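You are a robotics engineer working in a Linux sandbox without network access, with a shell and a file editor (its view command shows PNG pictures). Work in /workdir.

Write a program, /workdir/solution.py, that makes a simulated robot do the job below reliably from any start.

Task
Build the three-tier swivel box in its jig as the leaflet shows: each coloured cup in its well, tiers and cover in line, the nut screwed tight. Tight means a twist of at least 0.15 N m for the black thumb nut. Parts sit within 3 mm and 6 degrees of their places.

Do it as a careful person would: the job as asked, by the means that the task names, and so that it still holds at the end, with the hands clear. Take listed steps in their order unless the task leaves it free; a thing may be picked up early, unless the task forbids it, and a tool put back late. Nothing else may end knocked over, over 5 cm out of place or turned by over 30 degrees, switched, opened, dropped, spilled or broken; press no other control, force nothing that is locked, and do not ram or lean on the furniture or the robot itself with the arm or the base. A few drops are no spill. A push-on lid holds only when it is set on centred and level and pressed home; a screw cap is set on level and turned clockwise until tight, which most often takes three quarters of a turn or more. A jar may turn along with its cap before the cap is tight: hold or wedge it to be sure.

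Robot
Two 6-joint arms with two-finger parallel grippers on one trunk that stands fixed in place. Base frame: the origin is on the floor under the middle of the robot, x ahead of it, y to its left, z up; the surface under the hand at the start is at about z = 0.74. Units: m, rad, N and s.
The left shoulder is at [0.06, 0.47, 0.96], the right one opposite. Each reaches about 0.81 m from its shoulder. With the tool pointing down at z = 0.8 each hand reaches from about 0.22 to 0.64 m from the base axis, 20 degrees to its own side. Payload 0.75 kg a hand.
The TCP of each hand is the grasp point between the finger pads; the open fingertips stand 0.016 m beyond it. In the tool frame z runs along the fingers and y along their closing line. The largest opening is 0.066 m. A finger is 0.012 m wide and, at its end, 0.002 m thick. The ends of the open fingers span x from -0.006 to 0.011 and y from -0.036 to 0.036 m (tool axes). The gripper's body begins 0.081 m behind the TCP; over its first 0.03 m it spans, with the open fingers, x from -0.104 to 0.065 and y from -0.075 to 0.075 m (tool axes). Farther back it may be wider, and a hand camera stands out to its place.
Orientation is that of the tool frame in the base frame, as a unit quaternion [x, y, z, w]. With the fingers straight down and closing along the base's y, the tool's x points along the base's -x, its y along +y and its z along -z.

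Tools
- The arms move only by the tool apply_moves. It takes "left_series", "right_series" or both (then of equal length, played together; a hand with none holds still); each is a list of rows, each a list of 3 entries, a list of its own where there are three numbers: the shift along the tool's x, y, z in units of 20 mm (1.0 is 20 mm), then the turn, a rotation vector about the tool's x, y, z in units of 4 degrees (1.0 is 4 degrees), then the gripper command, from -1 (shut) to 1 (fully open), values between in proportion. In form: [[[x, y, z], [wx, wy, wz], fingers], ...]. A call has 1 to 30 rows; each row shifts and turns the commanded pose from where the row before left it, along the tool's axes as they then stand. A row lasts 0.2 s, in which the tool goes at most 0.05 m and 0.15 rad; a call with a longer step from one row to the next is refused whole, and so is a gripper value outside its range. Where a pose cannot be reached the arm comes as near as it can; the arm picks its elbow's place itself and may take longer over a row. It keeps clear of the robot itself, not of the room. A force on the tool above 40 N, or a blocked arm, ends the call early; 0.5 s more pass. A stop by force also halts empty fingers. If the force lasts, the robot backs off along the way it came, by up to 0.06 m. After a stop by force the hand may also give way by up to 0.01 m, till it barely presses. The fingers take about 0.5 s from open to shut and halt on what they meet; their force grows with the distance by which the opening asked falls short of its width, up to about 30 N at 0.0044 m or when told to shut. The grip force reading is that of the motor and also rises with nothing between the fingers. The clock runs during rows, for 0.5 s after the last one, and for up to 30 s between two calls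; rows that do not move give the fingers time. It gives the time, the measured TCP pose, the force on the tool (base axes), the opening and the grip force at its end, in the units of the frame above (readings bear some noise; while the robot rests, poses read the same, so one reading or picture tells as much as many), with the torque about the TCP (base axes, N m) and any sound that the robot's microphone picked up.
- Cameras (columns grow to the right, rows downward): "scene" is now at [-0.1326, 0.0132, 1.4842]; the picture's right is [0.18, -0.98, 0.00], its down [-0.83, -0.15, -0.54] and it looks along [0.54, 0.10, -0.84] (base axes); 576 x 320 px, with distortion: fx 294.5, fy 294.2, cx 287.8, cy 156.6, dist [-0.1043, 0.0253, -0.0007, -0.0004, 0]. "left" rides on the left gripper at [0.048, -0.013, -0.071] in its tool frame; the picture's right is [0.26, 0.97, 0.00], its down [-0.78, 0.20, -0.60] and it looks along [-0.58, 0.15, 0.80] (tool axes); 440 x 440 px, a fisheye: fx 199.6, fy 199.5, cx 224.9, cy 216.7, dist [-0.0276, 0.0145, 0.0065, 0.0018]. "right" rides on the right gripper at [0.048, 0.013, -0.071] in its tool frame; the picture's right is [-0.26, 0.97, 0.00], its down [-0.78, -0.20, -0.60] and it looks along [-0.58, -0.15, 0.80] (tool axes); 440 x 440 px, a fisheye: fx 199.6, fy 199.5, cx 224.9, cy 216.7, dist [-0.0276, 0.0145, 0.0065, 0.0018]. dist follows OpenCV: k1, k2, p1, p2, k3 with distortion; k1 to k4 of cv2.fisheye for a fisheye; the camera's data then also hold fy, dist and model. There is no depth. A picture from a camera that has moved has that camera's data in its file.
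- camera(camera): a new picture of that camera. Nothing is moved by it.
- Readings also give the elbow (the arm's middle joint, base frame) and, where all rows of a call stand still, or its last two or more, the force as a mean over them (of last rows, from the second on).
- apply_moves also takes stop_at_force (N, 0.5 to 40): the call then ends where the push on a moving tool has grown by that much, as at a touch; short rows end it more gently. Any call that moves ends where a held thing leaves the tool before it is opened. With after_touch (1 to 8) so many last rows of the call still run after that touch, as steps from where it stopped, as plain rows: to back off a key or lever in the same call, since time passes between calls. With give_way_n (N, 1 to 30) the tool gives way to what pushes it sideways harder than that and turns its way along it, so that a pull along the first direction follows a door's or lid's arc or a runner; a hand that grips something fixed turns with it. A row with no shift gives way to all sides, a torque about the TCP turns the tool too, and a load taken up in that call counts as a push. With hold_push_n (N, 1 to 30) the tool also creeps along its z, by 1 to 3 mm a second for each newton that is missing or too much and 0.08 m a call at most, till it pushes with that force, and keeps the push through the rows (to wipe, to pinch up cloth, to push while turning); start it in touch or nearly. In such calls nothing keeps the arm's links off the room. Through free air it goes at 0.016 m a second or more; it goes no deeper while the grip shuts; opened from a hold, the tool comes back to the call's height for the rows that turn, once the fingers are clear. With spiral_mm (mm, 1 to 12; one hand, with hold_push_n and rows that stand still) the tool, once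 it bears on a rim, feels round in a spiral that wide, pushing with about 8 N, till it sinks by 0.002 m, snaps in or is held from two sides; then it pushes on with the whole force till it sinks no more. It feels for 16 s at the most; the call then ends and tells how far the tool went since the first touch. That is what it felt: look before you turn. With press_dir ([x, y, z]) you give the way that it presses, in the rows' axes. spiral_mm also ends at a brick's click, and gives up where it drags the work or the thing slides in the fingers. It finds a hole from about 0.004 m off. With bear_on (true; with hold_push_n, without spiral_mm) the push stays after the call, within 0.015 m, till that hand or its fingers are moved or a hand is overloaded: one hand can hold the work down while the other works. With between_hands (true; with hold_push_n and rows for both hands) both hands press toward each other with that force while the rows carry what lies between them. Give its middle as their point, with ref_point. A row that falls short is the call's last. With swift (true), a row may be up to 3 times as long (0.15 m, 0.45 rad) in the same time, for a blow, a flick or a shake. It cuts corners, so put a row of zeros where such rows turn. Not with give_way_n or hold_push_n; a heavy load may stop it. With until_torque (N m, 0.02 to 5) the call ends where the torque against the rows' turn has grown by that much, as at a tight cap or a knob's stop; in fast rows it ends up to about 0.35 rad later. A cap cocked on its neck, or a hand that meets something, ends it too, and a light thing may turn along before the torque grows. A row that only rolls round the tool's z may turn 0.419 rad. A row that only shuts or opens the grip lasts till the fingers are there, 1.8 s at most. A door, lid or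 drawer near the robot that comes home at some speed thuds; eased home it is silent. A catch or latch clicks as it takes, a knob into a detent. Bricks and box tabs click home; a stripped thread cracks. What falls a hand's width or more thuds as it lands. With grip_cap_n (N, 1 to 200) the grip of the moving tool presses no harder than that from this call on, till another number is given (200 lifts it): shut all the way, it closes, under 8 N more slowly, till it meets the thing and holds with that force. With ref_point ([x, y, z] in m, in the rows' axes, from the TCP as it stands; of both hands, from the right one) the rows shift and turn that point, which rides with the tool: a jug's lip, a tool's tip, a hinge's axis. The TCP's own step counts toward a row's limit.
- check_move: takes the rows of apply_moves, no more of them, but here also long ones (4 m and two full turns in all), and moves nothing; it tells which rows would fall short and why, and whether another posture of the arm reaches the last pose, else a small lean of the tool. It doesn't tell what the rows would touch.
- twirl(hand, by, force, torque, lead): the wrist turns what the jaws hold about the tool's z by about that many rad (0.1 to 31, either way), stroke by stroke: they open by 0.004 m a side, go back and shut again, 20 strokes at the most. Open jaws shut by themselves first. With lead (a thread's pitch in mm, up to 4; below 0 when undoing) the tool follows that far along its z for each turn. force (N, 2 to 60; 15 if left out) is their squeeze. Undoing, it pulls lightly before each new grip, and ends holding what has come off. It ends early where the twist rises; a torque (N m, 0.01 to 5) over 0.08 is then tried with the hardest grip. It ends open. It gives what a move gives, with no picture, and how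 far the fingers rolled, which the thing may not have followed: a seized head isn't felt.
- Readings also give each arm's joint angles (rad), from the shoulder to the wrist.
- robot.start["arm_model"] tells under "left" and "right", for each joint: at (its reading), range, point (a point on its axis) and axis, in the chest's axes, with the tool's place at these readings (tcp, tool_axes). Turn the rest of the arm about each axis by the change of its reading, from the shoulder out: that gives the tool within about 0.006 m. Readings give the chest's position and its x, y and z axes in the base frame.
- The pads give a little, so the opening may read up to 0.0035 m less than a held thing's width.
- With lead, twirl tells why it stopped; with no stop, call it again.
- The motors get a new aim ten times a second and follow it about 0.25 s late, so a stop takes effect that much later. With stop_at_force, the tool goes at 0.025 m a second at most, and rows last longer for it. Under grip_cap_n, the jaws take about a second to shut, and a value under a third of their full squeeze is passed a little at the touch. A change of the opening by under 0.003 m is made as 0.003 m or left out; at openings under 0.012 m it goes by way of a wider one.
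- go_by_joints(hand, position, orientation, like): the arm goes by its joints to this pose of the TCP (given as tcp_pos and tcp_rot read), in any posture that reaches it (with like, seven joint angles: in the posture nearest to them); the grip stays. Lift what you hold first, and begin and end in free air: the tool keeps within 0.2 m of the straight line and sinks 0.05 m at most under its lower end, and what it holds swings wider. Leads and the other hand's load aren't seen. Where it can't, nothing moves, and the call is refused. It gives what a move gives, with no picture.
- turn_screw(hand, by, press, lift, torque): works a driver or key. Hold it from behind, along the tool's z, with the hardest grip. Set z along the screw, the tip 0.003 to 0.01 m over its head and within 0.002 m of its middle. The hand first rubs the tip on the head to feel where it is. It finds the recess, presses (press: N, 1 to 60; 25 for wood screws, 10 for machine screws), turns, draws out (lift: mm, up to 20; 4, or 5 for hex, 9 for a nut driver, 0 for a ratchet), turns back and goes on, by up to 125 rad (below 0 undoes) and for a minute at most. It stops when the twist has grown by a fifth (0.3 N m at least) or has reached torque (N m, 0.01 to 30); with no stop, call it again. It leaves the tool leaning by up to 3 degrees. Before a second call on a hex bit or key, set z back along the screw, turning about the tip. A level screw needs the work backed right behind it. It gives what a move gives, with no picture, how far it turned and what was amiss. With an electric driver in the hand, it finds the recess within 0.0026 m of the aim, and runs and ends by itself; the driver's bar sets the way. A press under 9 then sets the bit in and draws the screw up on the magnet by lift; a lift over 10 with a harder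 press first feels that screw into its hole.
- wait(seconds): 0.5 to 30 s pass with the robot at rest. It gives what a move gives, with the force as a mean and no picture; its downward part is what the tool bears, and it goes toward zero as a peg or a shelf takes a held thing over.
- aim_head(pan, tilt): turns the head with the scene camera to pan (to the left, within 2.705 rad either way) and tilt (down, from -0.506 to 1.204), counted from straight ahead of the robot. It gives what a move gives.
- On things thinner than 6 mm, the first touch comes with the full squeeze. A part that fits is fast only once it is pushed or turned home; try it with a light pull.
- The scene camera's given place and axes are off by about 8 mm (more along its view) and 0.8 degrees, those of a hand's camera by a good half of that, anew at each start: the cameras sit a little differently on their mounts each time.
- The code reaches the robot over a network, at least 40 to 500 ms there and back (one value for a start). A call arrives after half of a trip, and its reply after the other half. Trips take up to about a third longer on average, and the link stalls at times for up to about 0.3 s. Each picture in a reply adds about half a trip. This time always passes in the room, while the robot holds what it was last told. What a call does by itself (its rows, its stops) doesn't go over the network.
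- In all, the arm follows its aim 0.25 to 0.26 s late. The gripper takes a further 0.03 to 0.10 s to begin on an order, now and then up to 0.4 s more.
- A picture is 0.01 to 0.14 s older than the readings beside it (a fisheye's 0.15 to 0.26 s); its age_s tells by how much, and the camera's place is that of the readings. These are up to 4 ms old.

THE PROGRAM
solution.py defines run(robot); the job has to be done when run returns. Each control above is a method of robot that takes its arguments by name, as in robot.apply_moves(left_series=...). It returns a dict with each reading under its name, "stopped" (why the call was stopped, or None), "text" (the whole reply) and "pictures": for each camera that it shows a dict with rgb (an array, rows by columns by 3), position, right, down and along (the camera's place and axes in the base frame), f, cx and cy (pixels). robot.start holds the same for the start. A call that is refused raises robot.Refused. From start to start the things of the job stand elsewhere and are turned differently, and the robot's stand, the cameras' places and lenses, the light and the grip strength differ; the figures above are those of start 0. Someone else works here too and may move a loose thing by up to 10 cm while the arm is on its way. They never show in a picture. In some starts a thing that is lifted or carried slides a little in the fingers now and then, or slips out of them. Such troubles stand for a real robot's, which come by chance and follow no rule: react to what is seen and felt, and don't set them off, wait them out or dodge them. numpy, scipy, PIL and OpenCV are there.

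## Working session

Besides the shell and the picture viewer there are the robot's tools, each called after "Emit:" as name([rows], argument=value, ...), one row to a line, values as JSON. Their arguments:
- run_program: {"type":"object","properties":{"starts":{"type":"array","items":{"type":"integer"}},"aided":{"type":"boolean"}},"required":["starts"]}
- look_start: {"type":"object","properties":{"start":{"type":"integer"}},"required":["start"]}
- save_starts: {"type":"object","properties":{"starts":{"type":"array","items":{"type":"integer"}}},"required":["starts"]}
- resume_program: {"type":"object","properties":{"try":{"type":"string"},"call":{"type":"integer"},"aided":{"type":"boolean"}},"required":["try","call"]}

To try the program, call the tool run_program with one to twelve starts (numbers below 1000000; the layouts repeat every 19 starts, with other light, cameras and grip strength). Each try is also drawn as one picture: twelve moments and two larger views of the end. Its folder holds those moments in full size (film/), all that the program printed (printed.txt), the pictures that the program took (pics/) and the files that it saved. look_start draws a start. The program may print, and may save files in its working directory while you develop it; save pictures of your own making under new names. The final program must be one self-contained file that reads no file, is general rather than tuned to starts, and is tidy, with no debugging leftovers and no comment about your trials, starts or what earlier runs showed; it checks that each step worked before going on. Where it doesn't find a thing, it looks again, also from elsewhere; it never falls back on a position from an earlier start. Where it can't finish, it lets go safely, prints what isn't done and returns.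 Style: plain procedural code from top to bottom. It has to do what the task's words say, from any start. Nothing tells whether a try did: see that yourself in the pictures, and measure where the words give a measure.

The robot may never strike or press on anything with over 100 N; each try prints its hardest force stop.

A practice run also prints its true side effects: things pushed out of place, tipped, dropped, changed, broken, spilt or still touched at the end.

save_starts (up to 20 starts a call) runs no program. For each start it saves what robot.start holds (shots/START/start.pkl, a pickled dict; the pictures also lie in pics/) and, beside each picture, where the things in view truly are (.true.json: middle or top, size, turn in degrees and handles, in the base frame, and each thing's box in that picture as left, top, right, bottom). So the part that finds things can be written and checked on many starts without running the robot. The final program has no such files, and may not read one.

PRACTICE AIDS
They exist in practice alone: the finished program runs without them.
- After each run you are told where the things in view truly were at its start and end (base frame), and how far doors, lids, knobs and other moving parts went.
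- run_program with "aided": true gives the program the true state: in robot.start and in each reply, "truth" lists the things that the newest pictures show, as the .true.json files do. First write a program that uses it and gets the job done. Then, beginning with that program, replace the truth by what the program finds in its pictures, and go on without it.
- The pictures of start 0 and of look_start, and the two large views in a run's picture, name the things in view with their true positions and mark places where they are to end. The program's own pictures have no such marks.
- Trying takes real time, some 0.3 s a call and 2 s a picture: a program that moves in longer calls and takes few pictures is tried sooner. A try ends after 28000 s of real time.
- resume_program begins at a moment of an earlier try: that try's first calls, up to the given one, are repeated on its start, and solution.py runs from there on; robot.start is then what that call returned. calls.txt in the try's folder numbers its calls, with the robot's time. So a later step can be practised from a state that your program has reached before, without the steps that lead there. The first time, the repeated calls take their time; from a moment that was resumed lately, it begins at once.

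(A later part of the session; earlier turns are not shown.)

View /workdir/v/a.png

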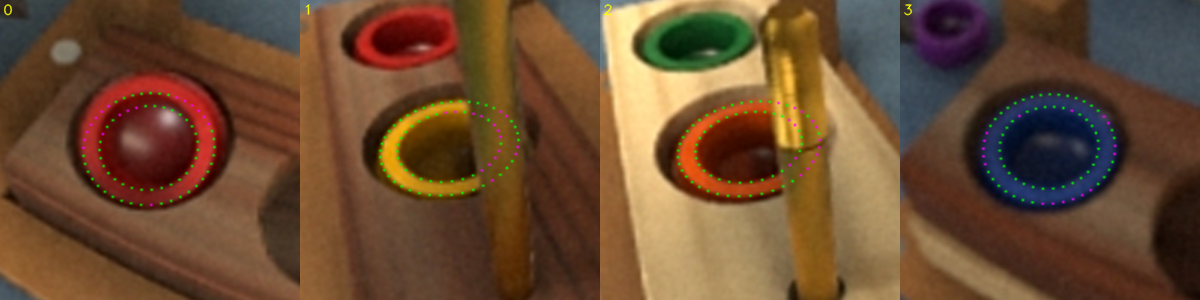

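```bash
cd /workdir && wc -l src/*.py && cat src/p1_frames.py src/p2_shapes.py src/p3_track.py
```

```text
  162 src/p1_frames.py
  107 src/p2_shapes.py
  180 src/p3_track.py
  140 src/p4_move.py
   71 src/p5_calib.py
  147 src/p6_find.py
  206 src/p7_plan.py
  170 src/p8_look.py
   97 src/p9a_hand.py
  199 src/p9b_box.py
   94 src/p9c_nut.py
  131 src/p9d_task.py
 1704 total
"""Build the three-tier swivel box in its jig.

Poses are 4x4 matrices in metres; the sizes of things are written in millimetres. The jig, where
it is first seen, fixes the world frame, and each arm is calibrated against it with its own camera.
"""
import cv2
import numpy as np
from scipy.ndimage import gaussian_filter1d
from scipy.spatial import ConvexHull
from scipy.spatial.distance import cdist
from scipy.spatial.transform import Rotation

MM = 0.001
DEG = np.pi / 180
TABLE = 0.74
SIDE = {"right": 1, "left": -1}


# ---------------------------------------------------------------- frames

def frame(position=(0, 0, 0), rotation=np.eye(3)):
    pose = np.eye(4)
    pose[:3, :3] = rotation
    pose[:3, 3] = position
    return pose


def shift(x=0.0, y=0.0, z=0.0):
    return frame((x, y, z))


def turn(axis, angle):
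    """Rotation about the x (0), y (1) or z (2) axis."""
    i, j = (axis + 1) % 3, (axis + 2) % 3
    pose = np.eye(4)
    pose[i, i] = pose[j, j] = np.cos(angle)
    pose[j, i] = np.sin(angle)
    pose[i, j] = -pose[j, i]
    return pose


def inv(pose):
    return frame(-pose[:3, :3].T @ pose[:3, 3], pose[:3, :3].T)


def at(pose, points):
    return np.asarray(points, float) @ pose[:3, :3].T + pose[:3, 3]


def nudge(step):
    """The pose made of a shift and a rotation vector."""
    return frame(step[:3], cv2.Rodrigues(np.array(step[3:], float))[0])


def gap(a, b):
    """The nudge, in a's own axes, that leads from a to b."""
    between = inv(a) @ b
    return np.r_[between[:3, 3], Rotation.from_matrix(between[:3, :3]).as_rotvec()]


def adjoint(pose):
    """Carries a small nudge from the pose's own axes into its parent's."""
    rotation = pose[:3, :3]
    arm = np.cross(pose[:3, 3], rotation.T).T
    return np.block([[rotation, arm], [np.zeros((3, 3)), rotation]])


def spread(millimetres, degrees, about=np.eye(4)):
    """Covariance of a pose that is unsure by so much along and round the axes of `about`."""
    sigma = np.r_[np.broadcast_to(millimetres, 3) * MM, np.broadcast_to(degrees, 3) * DEG]
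    root = adjoint(about) * sigma
    return root @ root.T


def wrap(angle):
    return (angle + np.pi) % (2 * np.pi) - np.pi


def yaw_of(pose):
    return np.arctan2(-pose[0, 1], pose[1, 1])


def lean_of(pose):
    return np.arccos(np.clip(pose[2, 2], -1, 1))


def upright(x, y, z, yaw):
    return shift(x, y, z) @ turn(2, yaw)


def apart(a, b):
    return np.hypot(*(a[:2, 3] - b[:2, 3]))


def pointing(heading, tilt):
    """Fingers down, then swung by `tilt` towards `heading`, the way the hand camera faces."""
    return turn(2, heading) @ turn(1, np.pi - tilt)


# ---------------------------------------------------------------- kinematics

UPPER_ARM = np.hypot(0.06, 0.3)
UPPER_BEND = np.arctan2(0.06, 0.3)
FOREARM = 0.3
WRIST_TO_TCP = 0.1997
JOINT_LOW = np.array([-2.9, -1.6, 0.42, -1.9, 0.25, -2.93])
JOINT_HIGH = np.array([2.9, 1.2, 2.75, 1.9, 2.1, 2.93])


def shoulder(hand):
    return np.array([0.06, -0.47 * SIDE[hand], 0.96])


def forward(hand, q):
    """Tool pose at the joint angles q, and the joints' screw axes as columns."""
    side = SIDE[hand]
    chain = [(2, side, 0, (0, 0, 0)), (1, 1, 0, (0.06, 0, 0.3)), (1, 1, -np.pi / 2, (FOREARM, 0, 0)),
             (0, side, 0, (0, 0, 0)), (1, 1, 0, (0, 0, 0)), (0, side, 0, (WRIST_TO_TCP, 0, 0))]
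    pose, points, axes = frame(shoulder(hand)), [], []
    for angle, (axis, sign, zero, link) in zip(q, chain):
        points.append(pose[:3, 3])
        axes.append(sign * pose[:3, axis])
        pose = pose @ turn(axis, sign * angle + zero) @ frame(link)
    return pose @ turn(1, np.pi / 2), np.c_[np.cross(points, axes), axes].T


def inverse(hand, pose):
    """Joint angles for a tool pose; beyond its reach the arm is stretched towards it."""
    side = SIDE[hand]
    x, y, z = pose[:3, 3] - WRIST_TO_TCP * pose[:3, 2] - shoulder(hand)
    bearing, radius = np.arctan2(y, x), np.hypot(x, y)
    span = np.hypot(radius, z)
    cosine = (UPPER_ARM ** 2 + span ** 2 - FOREARM ** 2) / (2 * UPPER_ARM * span)
    upper = np.arctan2(z, radius) + np.arccos(min(cosine, 1))
    fore = np.arctan2(z - UPPER_ARM * np.sin(upper), radius - UPPER_ARM * np.cos(upper))
    lift = np.pi / 2 - upper - UPPER_BEND
    wrist = turn(1, fore) @ turn(2, -bearing) @ pose @ turn(1, -np.pi / 2)
    return np.array([side * bearing, lift, np.pi / 2 - fore - lift,
                     side * np.arctan2(wrist[1, 0], -wrist[2, 0]), np.arccos(np.clip(wrist[0, 0], -1, 1)),
                     side * np.arctan2(wrist[0, 1], wrist[0, 2])])


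def tool_at(arm, q):
    """Where the tool truly is when the joints read q."""
    return frame(arm["errors"][6:9]) @ forward(arm["hand"], q + arm["errors"][:6])[0]


def joints_for(arm, pose):
    """What the joints read when the tool truly is at this pose."""
    return inverse(arm["hand"], frame(-arm["errors"][6:9]) @ pose) - arm["errors"][:6]


def tool(arm):
    return tool_at(arm, arm["q"])


def joint_room(arm, pose):
    """How far the tightest joint is from its useful limit at this pose; below zero it is out of reach."""
    q = joints_for(arm, pose)
    return min((q - JOINT_LOW).min(), (JOINT_HIGH - q).min(), q[2] + arm["errors"][2] - JOINT_LOW[2])


# ---------------------------------------------------------------- shapes
# A shape has sharp edges (rows of point and direction), rounded bodies that show an outline,
# and convex solids that hide what lies behind them. Its origin is under its middle.

TIER_LENGTH, TIER_WIDTH, TIER_HEIGHT, COVER_HEIGHT = 124.0, 50.0, 23.0, 12.0
POST_X, FAR_WELL_X, NEAR_WELL_X = 49.9, -36.9, 9.0
BOARD = (-85, 85, -42.1, 45, 1.5, 13.1)
BOTTOM_TIER = (-62, 62, -25, 25, 13.1, 26.7)
STOP = (-69.5, -52.4, 26.6, 42.3, 13.1, 80.9)
POST_TOP = 101.8
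CUP_PROFILE = [(11.2, 0), (14.6, 3), (15.7, 6), (16.3, 10), (15.8, 13.5), (14.4, 17.2)]
COLLAR_PROFILE = [(8.3, 0), (8.55, 0.3), (8.55, 7.1), (8.3, 7.4)]
NUT_PROFILE = [(11.5, 0.6), (13.15, 1.8), (13.5, 15.7), (11, 19), (7.5, 20.6), (2.5, 22)]
LEVELS = BOTTOM_TIER[5] + np.cumsum([0, TIER_HEIGHT, TIER_HEIGHT, COVER_HEIGHT, COLLAR_PROFILE[-1][1]])


def line(start, end, step=3.0, trim=2.0):
    start, end = np.array(start, float), np.array(end, float)
    length = np.linalg.norm(end - start)
    way = (end - start) / length
    along = np.linspace(trim, length - trim, max(2, int((length - 2 * trim) / step) + 1))
    return np.c_[(start + along[:, None] * way) * MM, np.tile(way, (len(along), 1))]


def ring(x, y, z, radius, count=None):
    angle = np.linspace(0, 2 * np.pi, count or max(14, int(radius * 3)), endpoint=False)
    cos, sin = np.cos(angle), np.sin(angle)
    return np.c_[(x + radius * cos) * MM, (y + radius * sin) * MM, 0 * cos + z * MM, -sin, cos, 0 * cos]


def rim(box, z, trim=2.0):
    ends = [(box[0], box[2], z), (box[1], box[2], z), (box[1], box[3], z), (box[0], box[3], z)]
    return [line(ends[i - 1], ends[i], trim=trim) for i in range(4)]


def uprights(box):
    return [line((x, y, box[4]), (x, y, box[5])) for x in box[:2] for y in box[2:4]]


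def corners(box):
    return np.array([(x, y, z) for x in box[:2] for y in box[2:4] for z in box[4:]]) * MM


def lathe(profile, x=0.0, count=48):
    return np.vstack([ring(x, 0, z, radius, count)[:, :3] for radius, z in profile])


def solid(points, grow=-0.3):
    """The planes that bound the convex hull of the points."""
    planes = np.unique(np.round(ConvexHull(points).equations, 6), axis=0)
    return planes - [0, 0, 0, grow * MM]


def jig_shape():
    post = [(2.7, BOTTOM_TIER[5] + 3), (2.7, POST_TOP - 0.8), (1.9, POST_TOP)]
    edges = rim(BOARD, BOARD[4]) + rim(BOARD, BOARD[5]) + uprights(BOARD)
    edges += rim(STOP, STOP[5]) + uprights(STOP) + rim(BOTTOM_TIER, BOTTOM_TIER[5], 4)
    edges += [ring(x, 0, BOTTOM_TIER[5], 17.55) for x in (FAR_WELL_X, NEAR_WELL_X)]
    edges += [ring(x, y, 14.2, 3.9, 10) for x in (-74.9, 74.9) for y in (17.8, -32.2)]
    solids = [solid(corners(box)) for box in (BOARD, BOTTOM_TIER, STOP)] + [solid(lathe(post, POST_X, 8))]
    return {"edges": np.vstack(edges), "rounds": [lathe(post, POST_X, 24)], "solids": solids}


def slab_shape(height, wells):
    box = (-TIER_LENGTH / 2, TIER_LENGTH / 2, -TIER_WIDTH / 2, TIER_WIDTH / 2, 0, height)
    prism = np.vstack([ring(x * (box[1] - 3.2), y * (box[3] - 3.2), z, 3.2, 12)[:, :3]
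                       for x in (-1, 1) for y in (-1, 1) for z in (0.9, height)])
    edges = rim(box, height, 4) + [ring(POST_X, 0, height, 3.2)] + [ring(x, 0, height, 17.55) for x in wells]
    return {"edges": np.vstack(edges), "rounds": [prism], "solids": [solid(prism)], "body": corners(box),
            "height": height * MM, "width": TIER_WIDTH * MM, "round": False}


def turned_shape(profile, edge):
    """A part that is turned on a lathe, with one sharp circular edge (radius and height) within its outline."""
    return {"edges": ring(0, 0, edge[1], edge[0]), "rounds": [lathe(profile)], "solids": [solid(lathe(profile, count=24))],
            "body": lathe(profile, count=12), "height": profile[-1][1] * MM,
            "width": 2 * max(radius for radius, _ in profile) * MM, "round": True}


def finger_shape(opening):
    """The edges of both fingers that the hand camera sees, in the tool frame."""
    edges = []
    for side in (-1, 1):
        near, far, back, outer, heel = [(x, side * (opening / MM / 2 + y), z) for x, y, z in (
            (7.2, 0, 16), (-1.6, 0, 16), (-23.8, 6.15, -45), (7.9, 2.33, 16), (17.4, 23.3, -32))]
        edges += [line(near, far, 0.5, 1.5), line(far, back, 1.5, 3), line(outer, heel, 1.5, 3)]
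    return {"edges": np.vstack(edges), "rounds": [], "solids": []}


JIG = jig_shape()
SHAPES = {"tier": slab_shape(TIER_HEIGHT, (FAR_WELL_X, NEAR_WELL_X)), "cover": slab_shape(COVER_HEIGHT, ()),
          "cup": turned_shape(CUP_PROFILE, (10.8, 17.2)), "collar": turned_shape(COLLAR_PROFILE, (3.15, 7.4)),
          "nut": turned_shape(NUT_PROFILE, (13.5, 15.7))}
CUP_MOUTH = {"edges": np.vstack([ring(0, 0, 17.2, radius) for radius in (10.8, 14.4)]), "rounds": [], "solids": []}
for _shape in SHAPES.values():
    _shape["hull"] = solid(_shape["body"], 1.0)

# One finger, its y counted outward from its pad, and the body of the gripper.
FINGER = [np.array(piece) * MM for piece in (
    [(x, y, z) for x, z, ys in ((7.9, 16, (0, 2.4)), (-2, 16, (0, 2.4)), (17.4, -32, (5, 24)), (-26, -50, (7, 26)))
     for y in ys],
    [(x, y, z) for y in (5, 29) for x, z in ((17, -32), (23, -38), (24, -45), (20, -53), (14, -56), (-27, -54),
                                             (-27, -45))])] + [corners((-26, 16, 7, 36, -80, -52))]
FINGER_SOLIDS = {side: [solid(piece * [1, side, 1], 1.2) for piece in FINGER] for side in (-1, 1)}
PALM_SOLID = solid(corners((-110, 10, -90, 90, -110, -66)), 0)


# ---------------------------------------------------------------- fitting shapes to pictures

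FISHEYE_RADIUS = 208


def project(picture, points):
    """Pixels of points given in the camera's frame."""
    x, y, z = np.moveaxis(points, -1, 0)
    d = picture["dist"]
    if picture["model"] == "fisheye":
        radius = np.hypot(x, y) + 1e-12
        angle = np.arctan2(radius, z)
        a2 = angle * angle
        scale = angle * (1 + a2 * (d[0] + a2 * (d[1] + a2 * (d[2] + a2 * d[3])))) / radius
        u, v = scale * x, scale * y
    else:
        x, y = x / z, y / z
        r2 = x * x + y * y
        scale = 1 + r2 * (d[0] + r2 * (d[1] + r2 * d[4]))
        u = x * scale + 2 * d[2] * x * y + d[3] * (r2 + 2 * x * x)
        v = y * scale + 2 * d[3] * x * y + d[2] * (r2 + 2 * y * y)
    return np.stack([picture["f"] * u + picture["cx"], picture["fy"] * v + picture["cy"]], -1)


def in_view(picture, pixels):
    height, width = picture["rgb"].shape[:2]
    inside = (pixels > 4).all(-1) & (pixels < [width - 5, height - 5]).all(-1)
    if picture["model"] == "fisheye":
        inside &= np.hypot(pixels[..., 0] - picture["cx"], pixels[..., 1] - picture["cy"]) < FISHEYE_RADIUS
    return inside


def given_pose(picture):
    u, _, v = np.linalg.svd(np.array([picture["right"], picture["down"], picture["along"]]).T)
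    return frame(picture["position"], u @ v)


def hidden(points, eye, planes):
    """Which points a convex solid hides from the eye."""
    start = planes[:, :3] @ eye + planes[:, 3]
    slope = (points - eye) @ planes[:, :3].T
    meet = -start / np.where(slope == 0, 1e-12, slope)
    return np.where(slope < 0, meet, 0).max(1).clip(0) < np.where(slope >= 0, meet, 1).min(1).clip(None, 1)


def silhouette(points, eye, step=1.5 * MM):
    """The outline of a convex body as seen from the eye, as rows of point and direction."""
    view = points.mean(0) - eye
    view /= np.linalg.norm(view)
    rays = points - eye
    flat = rays @ np.linalg.svd(view[None])[2][1:].T / (rays @ view)[:, None]
    loop = points[cv2.convexHull(np.float32(flat * 1000), returnPoints=False)[:, 0]]
    loop = np.vstack([loop, loop[:1]])
    length = np.r_[0, np.cumsum(np.linalg.norm(np.cross(np.diff(loop, axis=0), view), axis=1))]
    along = np.arange(0, length[-1], step) + np.array([[-0.6 * step], [0], [0.6 * step]])
    before, here, after = np.stack([np.interp(along % length[-1], length, c) for c in loop.T], -1)
    return np.c_[here, (after - before) / np.linalg.norm(after - before, axis=1)[:, None]]


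def outline(picture, shape, pose, blocks):
    """Visible edge points of a shape at `pose` (camera frame), with their pixels and normals."""
    eye = inv(pose)[:3, 3]
    edges = np.vstack([shape["edges"]] + [silhouette(body, eye) for body in shape["rounds"]])
    for planes in shape["solids"]:
        edges = edges[~hidden(edges[:, :3], eye, planes)]
    for place, planes in blocks:
        local = inv(place)
        edges = edges[~hidden(at(local @ pose, edges[:, :3]), local[:3, 3], planes)]
    points = at(pose, edges[:, :3])
    pixels = project(picture, points)
    way = (project(picture, at(pose, edges[:, :3] + 1e-4 * edges[:, 3:])) - pixels) / 1e-4
    size = np.linalg.norm(way, axis=1)
    good = in_view(picture, pixels) & (points[:, 2] > 0.01)
    good &= size > 0.12 * picture["f"] / np.linalg.norm(points, axis=1)
    return edges[good, :3], pixels[good], way[good, ::-1] * [-1, 1] / size[good, None]


def features(picture):
    """Brightness and two colour contrasts, all logarithmic so that the light matters little."""
    if "features" not in picture:
        red, green, blue = np.moveaxis(np.log(picture["rgb"].astype(np.float32) + 40), 2, 0)
        picture["features"] = np.dstack([(red + green + blue) / 3, 0.8 * (blue - red), green - (red + blue) / 2])
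    return picture["features"]


def edges_across(picture, pixels, normals, reach):
    """Offsets and strengths of the four best edges along each normal."""
    steps = np.arange(-reach - 2, reach + 2.01, 0.5)
    profile = 0
    for aside in (-1.5, -0.5, 0.5, 1.5):
        spots = np.float32((pixels + aside * normals[:, ::-1] * [1, -1])[:, None] + steps[:, None] * normals[:, None])
        profile = profile + cv2.remap(features(picture), spots, None, cv2.INTER_CUBIC, None, cv2.BORDER_REPLICATE)
    slope = np.linalg.norm(gaussian_filter1d(profile / 2, 1.2, axis=1, order=1)[:, 3:-3], axis=2)
    before, here, after = slope[:, :-2], slope[:, 1:-1], slope[:, 2:]
    peaks = np.where((here > before) & (here >= after), here, 0)
    offsets = steps[4:-4] + 0.25 * (before - after) / np.minimum(before - 2 * here + after, -1e-9)
    best = np.argsort(-peaks, axis=1)[:, :4]
    strengths = np.take_along_axis(peaks, best, 1)
    return np.where(strengths > 0, np.take_along_axis(offsets, best, 1), 99), strengths


def pixel_slopes(picture, pose, points):
    """How the points' pixels move with each of the six nudges of the pose."""
    moved = np.array([project(picture, at(pose @ nudge(step), points)) for step in np.eye(7, 6) * 1e-5])
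    return np.moveaxis(moved[:6] - moved[6], 0, -1) / 1e-5


def refine(picture, shape, guess, doubt, blocks, start=None, reaches=(4, 2.5, 2)):
    """The pose near `guess` that lays the shape's edges best on the picture's; None if it is out of sight."""
    prior = np.linalg.inv(doubt)
    pose = guess if start is None else start
    for reach in reaches:
        points, pixels, normals = outline(picture, shape, pose, blocks)
        if len(points) < 12:
            return None
        offsets, strengths = edges_across(picture, pixels, normals, reach)
        slopes = np.einsum("nk,nkj->nj", normals, pixel_slopes(picture, pose, points))
        belief = strengths ** 2 / (strengths ** 2 + 0.04 ** 2) * (0.3 + 0.7 * strengths / (strengths[:, :1] + 1e-9))
        share = 1 / np.exp(-cdist(pixels, pixels, "sqeuclidean") / 2.5).sum(1)
        so_far, step = gap(guess, pose), np.zeros(6)
        for sigma in np.geomspace(reach / 2, max(0.45, reach / 6), 6):
            weights = belief * np.exp(-0.5 * ((offsets - (slopes @ step)[:, None]) / sigma) ** 2)
            weights *= share[:, None] / (weights.sum(1, keepdims=True) + 0.1)
            trust = 0.3 / max(sigma, 0.5) ** 2
            info = trust * slopes.T @ (slopes * weights.sum(1)[:, None])
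            step = np.linalg.solve(info + prior, trust * slopes.T @ (weights * offsets).sum(1) - prior @ so_far)
        pose = pose @ nudge(step)
    off = gap(guess, pose)
    return {"pose": pose, "info": info, "pull": prior @ off, "surprise": off @ prior @ off,
            "score": weights.sum() / share.sum(), "size": share.sum(), "points": points, "weights": weights.sum(1) / share}


def evidence(fit):
    """How much of a picture's edges a fit explains, less what it claims in vain and how far it strays."""
    return (fit["score"] - 0.45) * fit["size"] - 0.25 * fit["surprise"]


def edge_maps(picture):
    """For twelve directions, how much each pixel looks like an edge across that direction."""
    if "edge maps" not in picture:
        smooth = cv2.GaussianBlur(features(picture), (0, 0), 0.8)
        gx, gy = cv2.Sobel(smooth, -1, 1, 0) / 8, cv2.Sobel(smooth, -1, 0, 1) / 8
        xx, xy, yy = (gx * gx).sum(2), (gx * gy).sum(2), (gy * gy).sum(2)
        strength = np.sqrt(xx + yy) / (np.sqrt(xx + yy) + 0.05)
        agree = [((xx - yy) * np.cos(a) + 2 * xy * np.sin(a)) / (xx + yy + 1e-9) for a in np.arange(12) * np.pi / 6]
        picture["edge maps"] = np.float32([cv2.GaussianBlur(a.clip(0, 1) ** 4 * strength, (0, 0), 1) for a in agree])
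    return picture["edge maps"]


def search(picture, shape, guess, doubt, blocks, draws=3000, tries=3):
    """Like refine, but first tries many poses within the doubt."""
    points, pixels, normals = outline(picture, shape, guess, blocks)
    if len(points) < 12:
        return None
    points, pixels, normals = [rows[::max(1, len(rows) // 150)] for rows in (points, pixels, normals)]
    maps = edge_maps(picture)
    layer = np.round(np.arctan2(normals[:, 1], normals[:, 0]) * 12 / np.pi).astype(int)[:, None] % 12
    root = np.linalg.cholesky(doubt)
    slopes = np.float32(pixel_slopes(picture, guess, points) @ root)
    random = np.random.default_rng(0)
    pool = 1.2 * random.normal(size=(1, draws, 6))
    for scatter in (0.5, 0.3, 0.2, 0.1, 0):
        flat = pool.reshape(-1, 6)
        u, v = np.moveaxis(np.float32(pixels[:, :, None] + 0.5) + slopes @ np.float32(flat.T), 1, 0).astype(np.int32)
        rates = maps[layer, v.clip(0, maps.shape[1] - 1), u.clip(0, maps.shape[2] - 1)].mean(0)
        rates = (rates - 0.002 * (flat ** 2).sum(1)).reshape(len(pool), -1)
        if len(pool) == 1:
            leaders = flat[np.argsort(-rates[0])[:30]]
        else:
            leaders = pool[np.arange(len(pool)), rates.argmax(1)][np.argsort(-rates.max(1))]
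        pool = leaders[:, None] + scatter * random.normal(size=(30, 30, 6)) * np.linspace(0, 1.4, 30)[:, None]
    fits, tried = [], []
    for leader in leaders:
        across = np.einsum("nk,nkj,j->n", normals, slopes, leader)
        if len(tried) < tries and all(np.std(across - other) > 1.2 for other in tried):
            tried.append(across)
            fits.append(refine(picture, shape, guess, doubt, blocks, guess @ nudge(root @ leader)))
    return max(filter(None, fits), key=evidence, default=None)
```

```bash
cd /workdir && cat src/p4_move.py src/p5_calib.py
```

```text
# ---------------------------------------------------------------- moving

FULL_OPENING = 0.066


def sag(hand, q):
    """How far each joint hangs beyond its command under the arm's own weight."""
    upper, fore = np.sin(q[1] + UPPER_BEND), np.sin(q[1] + q[2])
    tip = forward(hand, q * [0, 1, 1, 1, 1, 1])[0][0, 2]
    return np.array([0, 12 * upper + 16 * fore + 2 * tip, 5 * fore + tip, 0, 4 * tip, 0]) / 1000


def friction(hand, q):
    """How far each joint trails its command while it moves."""
    return np.array([2.5, 7.5 + 550 * sag(hand, q)[1], 7, 2.5, 3.5, 3]) / 1000


def read_pose(reply, hand):
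    return frame(reply[hand + "_tcp_pos"], Rotation.from_quat(reply[hand + "_tcp_rot"]).as_matrix())


def note_readings(arm, reply):
    """Keep the joint angles (sharpened by the finer reading of the tool's place), the opening, and the
    twist about the upright that the last joint's torque stands for."""
    hand = arm["hand"]
    q = np.delete(reply[hand + "_joint angles"], 2)
    pose, screws = forward(hand, q)
    slopes = screws[:3] + np.cross(screws[3:].T, pose[:3, 3]).T
    miss = reply[hand + "_tcp_pos"] - pose[:3, 3]
    arm["q"] = q + slopes.T @ np.linalg.solve(slopes @ slopes.T + 0.04 * np.eye(3), miss)
    arm["opening"] = reply[hand + "_gripper_width"]
    arm["twist"] = reply[hand + "_ft_torque"] @ pose[:3, 2] / pose[2, 2]


def resting_command(arm):
    """The commanded pose under which the arm hangs where it is."""
    return forward(arm["hand"], arm["q"] - sag(arm["hand"], arm["q"]))[0]


def new_arm(robot, hand):
    arm = {"robot": robot, "hand": hand, "grip": 1.0, "way": np.zeros(6), "held": None, "parked": False,
           "errors": np.zeros(15), "sightings": []}
    note_readings(arm, robot.start)
    arm["command"] = resting_command(arm)
    arm["given mount"] = inv(forward(hand, arm["q"])[0]) @ given_pose(robot.start["pictures"][hand])
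    return arm


def between(arm, start, end, step=0.03, swing=0.11):
    """Poses from start to end. The wrist goes straight and the hand turns the way its last joint allows."""
    wrists = [at(pose, (0, 0, -WRIST_TO_TCP)) for pose in (start, end)]
    bearings = [np.arctan2(*(wrist - shoulder(arm["hand"]))[1::-1]) for wrist in wrists]
    headings = [bearing + wrap(yaw_of(pose) - bearing) for bearing, pose in zip(bearings, (start, end))]
    leans = [turn(2, -heading) @ frame(rotation=pose[:3, :3]) for heading, pose in zip(headings, (start, end))]
    change, swivel = gap(*leans), headings[1] - headings[0]
    distance = max(np.linalg.norm(wrists[1] - wrists[0]), np.linalg.norm(end[:3, 3] - start[:3, 3]))
    count = int(max(1, np.ceil(distance / step), np.ceil(np.hypot(swivel, np.linalg.norm(change)) / swing)))
    return [frame(wrists[0] + share * (wrists[1] - wrists[0])) @ turn(2, headings[0] + share * swivel) @ leans[0]
            @ nudge(share * change) @ shift(z=WRIST_TO_TCP) for share in np.arange(1, count + 1) / count]


def rows_to(command, goal, grip):
    """Rows of apply_moves that lead from one commanded pose to the next, with the pose after each."""
    step = gap(command, goal)
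    count = int(max(1, np.ceil(np.linalg.norm(step[:3]) / 0.048), np.ceil(np.linalg.norm(step[3:]) / 0.145)))
    poses = [command @ nudge(step * k / count) for k in range(count + 1)]
    steps = [gap(a, b) for a, b in zip(poses, poses[1:])]
    return [([list(s[:3] / 0.02), list(s[3:] / (4 * DEG)), grip], pose) for s, pose in zip(steps, poses[1:])]


def send(arm, rows, **options):
    """Run rows and take note of the readings; gives the reply."""
    reply = arm["robot"].apply_moves(**{arm["hand"] + "_series": rows}, **options)
    note_readings(arm, reply)
    if "commanded pose is now the measured" in reply["text"]:
        arm["command"] = resting_command(arm)
    return reply


def follow(arm, poses, rest=0, slack=0.0012, free=True, **options):
    """Lead the tool through true poses. Each joint is commanded ahead by what friction and weight hold it back.

    Where a move through free air ends tells what the command really is. Gives why it stopped, if it did.
    """
    hand, start = arm["hand"], arm["q"]
    lead = inverse(hand, arm["command"]) - start + sag(hand, start)
    rows, command, before, way = [], arm["command"], start, np.zeros(6)
    for pose in poses:
        q = joints_for(arm, pose)
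        moving = np.abs(q - before) > slack / len(poses)
        way = np.where(moving, np.sign(q - before), way)
        lead = np.where(moving, way * friction(hand, q), lead)
        aim = np.clip(q - sag(hand, q) + lead, JOINT_LOW - 0.1, JOINT_HIGH + 0.02)
        rows += rows_to(command, forward(hand, aim)[0], arm["grip"])
        command, before = rows[-1][1], q
    rows += rows_to(command, command, arm["grip"]) * rest
    arm["way"] = np.where(way, way, arm["way"])
    for first in range(0, len(rows), 30):
        arm["command"] = rows[first:first + 30][-1][1]
        reply = send(arm, [row for row, _ in rows[first:first + 30]], **options)
        if reply["stopped"]:
            return reply["stopped"]
    if free:
        aim, band = inverse(hand, arm["command"]), friction(hand, arm["q"])
        lag = arm["q"] - aim - sag(hand, arm["q"])
        error = np.where((arm["q"] - start) * way > 0.002, lag + way * band, lag - lag.clip(-band, band))
        arm["command"] = forward(hand, aim + error.clip(-0.03, 0.03))[0]
    return None


def move(arm, goal, step=0.03, **options):
    return follow(arm, between(arm, tool(arm), goal, step), **options)


def miss(arm, goal, point=np.eye(4)):
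    """How far a point that rides with the tool is from where the goal would put it."""
    return (tool(arm) @ point)[:3, 3] - (goal @ point)[:3, 3]


def settle(arm, goal, within, point=np.eye(4), tries=6):
    """Bring the point that near sideways. The shoulder and elbow have much play, so they are never turned back."""
    weights = 1 / np.r_[0.2 * MM, 0.2 * MM, 2 * MM, np.full(3, 0.4 * DEG)]
    for _ in range(tries):
        pose = tool(arm)
        wanted = np.r_[-miss(arm, goal, point), pose[:3, :3] @ gap(pose, goal)[3:]]
        if np.hypot(*wanted[:2]) < within and wanted[2] > -2.5 * within and np.linalg.norm(wanted[3:]) < 1.2 * DEG:
            return True
        screws = forward(arm["hand"], arm["q"] + arm["errors"][:6])[1]
        slopes = adjoint(frame(arm["errors"][6:9] - (pose @ point)[:3, 3])) @ screws * weights[:, None]
        stiffness = np.full(6, 1 / 0.02 ** 2)
        for _ in range(3):
            step = np.linalg.solve(slopes.T @ slopes + np.diag(stiffness), slopes.T @ (weights * wanted))
            stiffness[1:3] = np.where(step * arm["way"] < 0, 1e12, stiffness)[1:3]
        follow(arm, [tool_at(arm, arm["q"] + step)], rest=1, slack=0.0005)
    return np.hypot(*miss(arm, goal, point)[:2]) < within


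def set_fingers(arm, opening, **options):
    arm["grip"] = float(np.clip(2 * opening / FULL_OPENING - 1, -1, 1))
    send(arm, [[[0, 0, 0], [0, 0, 0], arm["grip"]]], **options)
# ---------------------------------------------------------------- calibration
# An arm's errors are six joint offsets, a shift of its shoulder and a nudge of its camera.

def fit_mount(arm, picture):
    """Find the camera's true seat from the open fingers in its picture."""
    picture = dict(picture, features=features(dict(picture)) * np.float32([0.35, 0.1, 0.1]))
    doubt = spread((2.8, 2.8, 7), 0.35, arm["given mount"])
    fit = search(picture, finger_shape(arm["opening"]), inv(arm["given mount"]), doubt, [], tries=4)
    good = fit is not None and fit["score"] > 0.55
    arm["mount"] = inv(fit["pose"]) if good else arm["given mount"]
    if good:
        doubt = np.linalg.inv(np.linalg.inv(doubt) + fit["info"]) + spread(0.4, 0.1)
    carry = adjoint(inv(arm["mount"]))
    arm["prior"] = np.diag(np.r_[3.5 * DEG, np.full(5, 2.5 * DEG), 0.02, 0.02, 0.006, np.zeros(6)] ** 2)
    arm["prior"][9:, 9:] = carry @ doubt @ carry.T
    arm["doubt"] = arm["prior"]
    return good


def camera_at(arm, q):
    """The camera's true pose, and how it moves (in world axes) with each of the arm's errors."""
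    errors = arm["errors"]
    pose, screws = forward(arm["hand"], q + errors[:6])
    base = frame(errors[6:9])
    camera = base @ pose @ arm["mount"] @ nudge(errors[9:])
    return camera, np.c_[adjoint(base) @ screws, np.eye(6, 3), adjoint(camera)]


def take_picture(arm):
    """A hand camera's picture, with its true pose, the doubt about that, and what the hand itself hides."""
    picture = dict(arm["robot"].camera(camera=arm["hand"])["pictures"][arm["hand"]])
    q = inverse(arm["hand"], given_pose(picture) @ inv(arm["given mount"]))
    picture["q"] = arm["q"] = arm["q"] + wrap(q - arm["q"])
    place_picture(arm, picture)
    seat = inv(picture["pose"]) @ picture["tool"]
    picture["blocks"] = [(seat, PALM_SOLID)] + [(seat @ shift(y=side * arm["opening"] / 2), planes)
                                               for side in (-1, 1) for planes in FINGER_SOLIDS[side]]
    return picture


def place_picture(arm, picture):
    picture["pose"], slopes = camera_at(arm, picture["q"])
    picture["tool"] = tool_at(arm, picture["q"])
    picture["doubt"] = slopes @ arm["doubt"] @ slopes.T + spread(0.4, 0.15, picture["tool"])


def doubt_at(picture, pose):
    """The camera's doubt, as doubt about a thing at this pose."""
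    carry = adjoint(inv(pose))
    return carry @ picture["doubt"] @ carry.T


def calibrate(arm, jig, picture, fit):
    """Add a sighting of the jig, and solve for the errors that explain all sightings best."""
    soften = np.linalg.inv(np.eye(6) + fit["info"] @ spread(0.3, 0.1, inv(jig) @ picture["tool"]))
    arm["sightings"].append((picture["q"], fit["pose"], soften @ fit["info"], soften @ fit["pull"]))
    prior = np.linalg.inv(arm["prior"])
    for stage in range(4):
        info, pull = prior, -prior @ arm["errors"]
        for q, seen, weight, bias in arm["sightings"]:
            camera, slopes = camera_at(arm, q)
            slopes = -adjoint(inv(jig)) @ slopes
            off = gap(seen, inv(camera) @ jig)
            trust = 1 / (1 + off @ weight @ off / 20) if stage > 1 else 1
            info = info + trust * slopes.T @ weight @ slopes
            pull = pull + trust * slopes.T @ (bias - weight @ off)
        arm["doubt"] = np.linalg.inv(info)
        arm["errors"] = arm["errors"] + arm["doubt"] @ pull
    place_picture(arm, picture)
```

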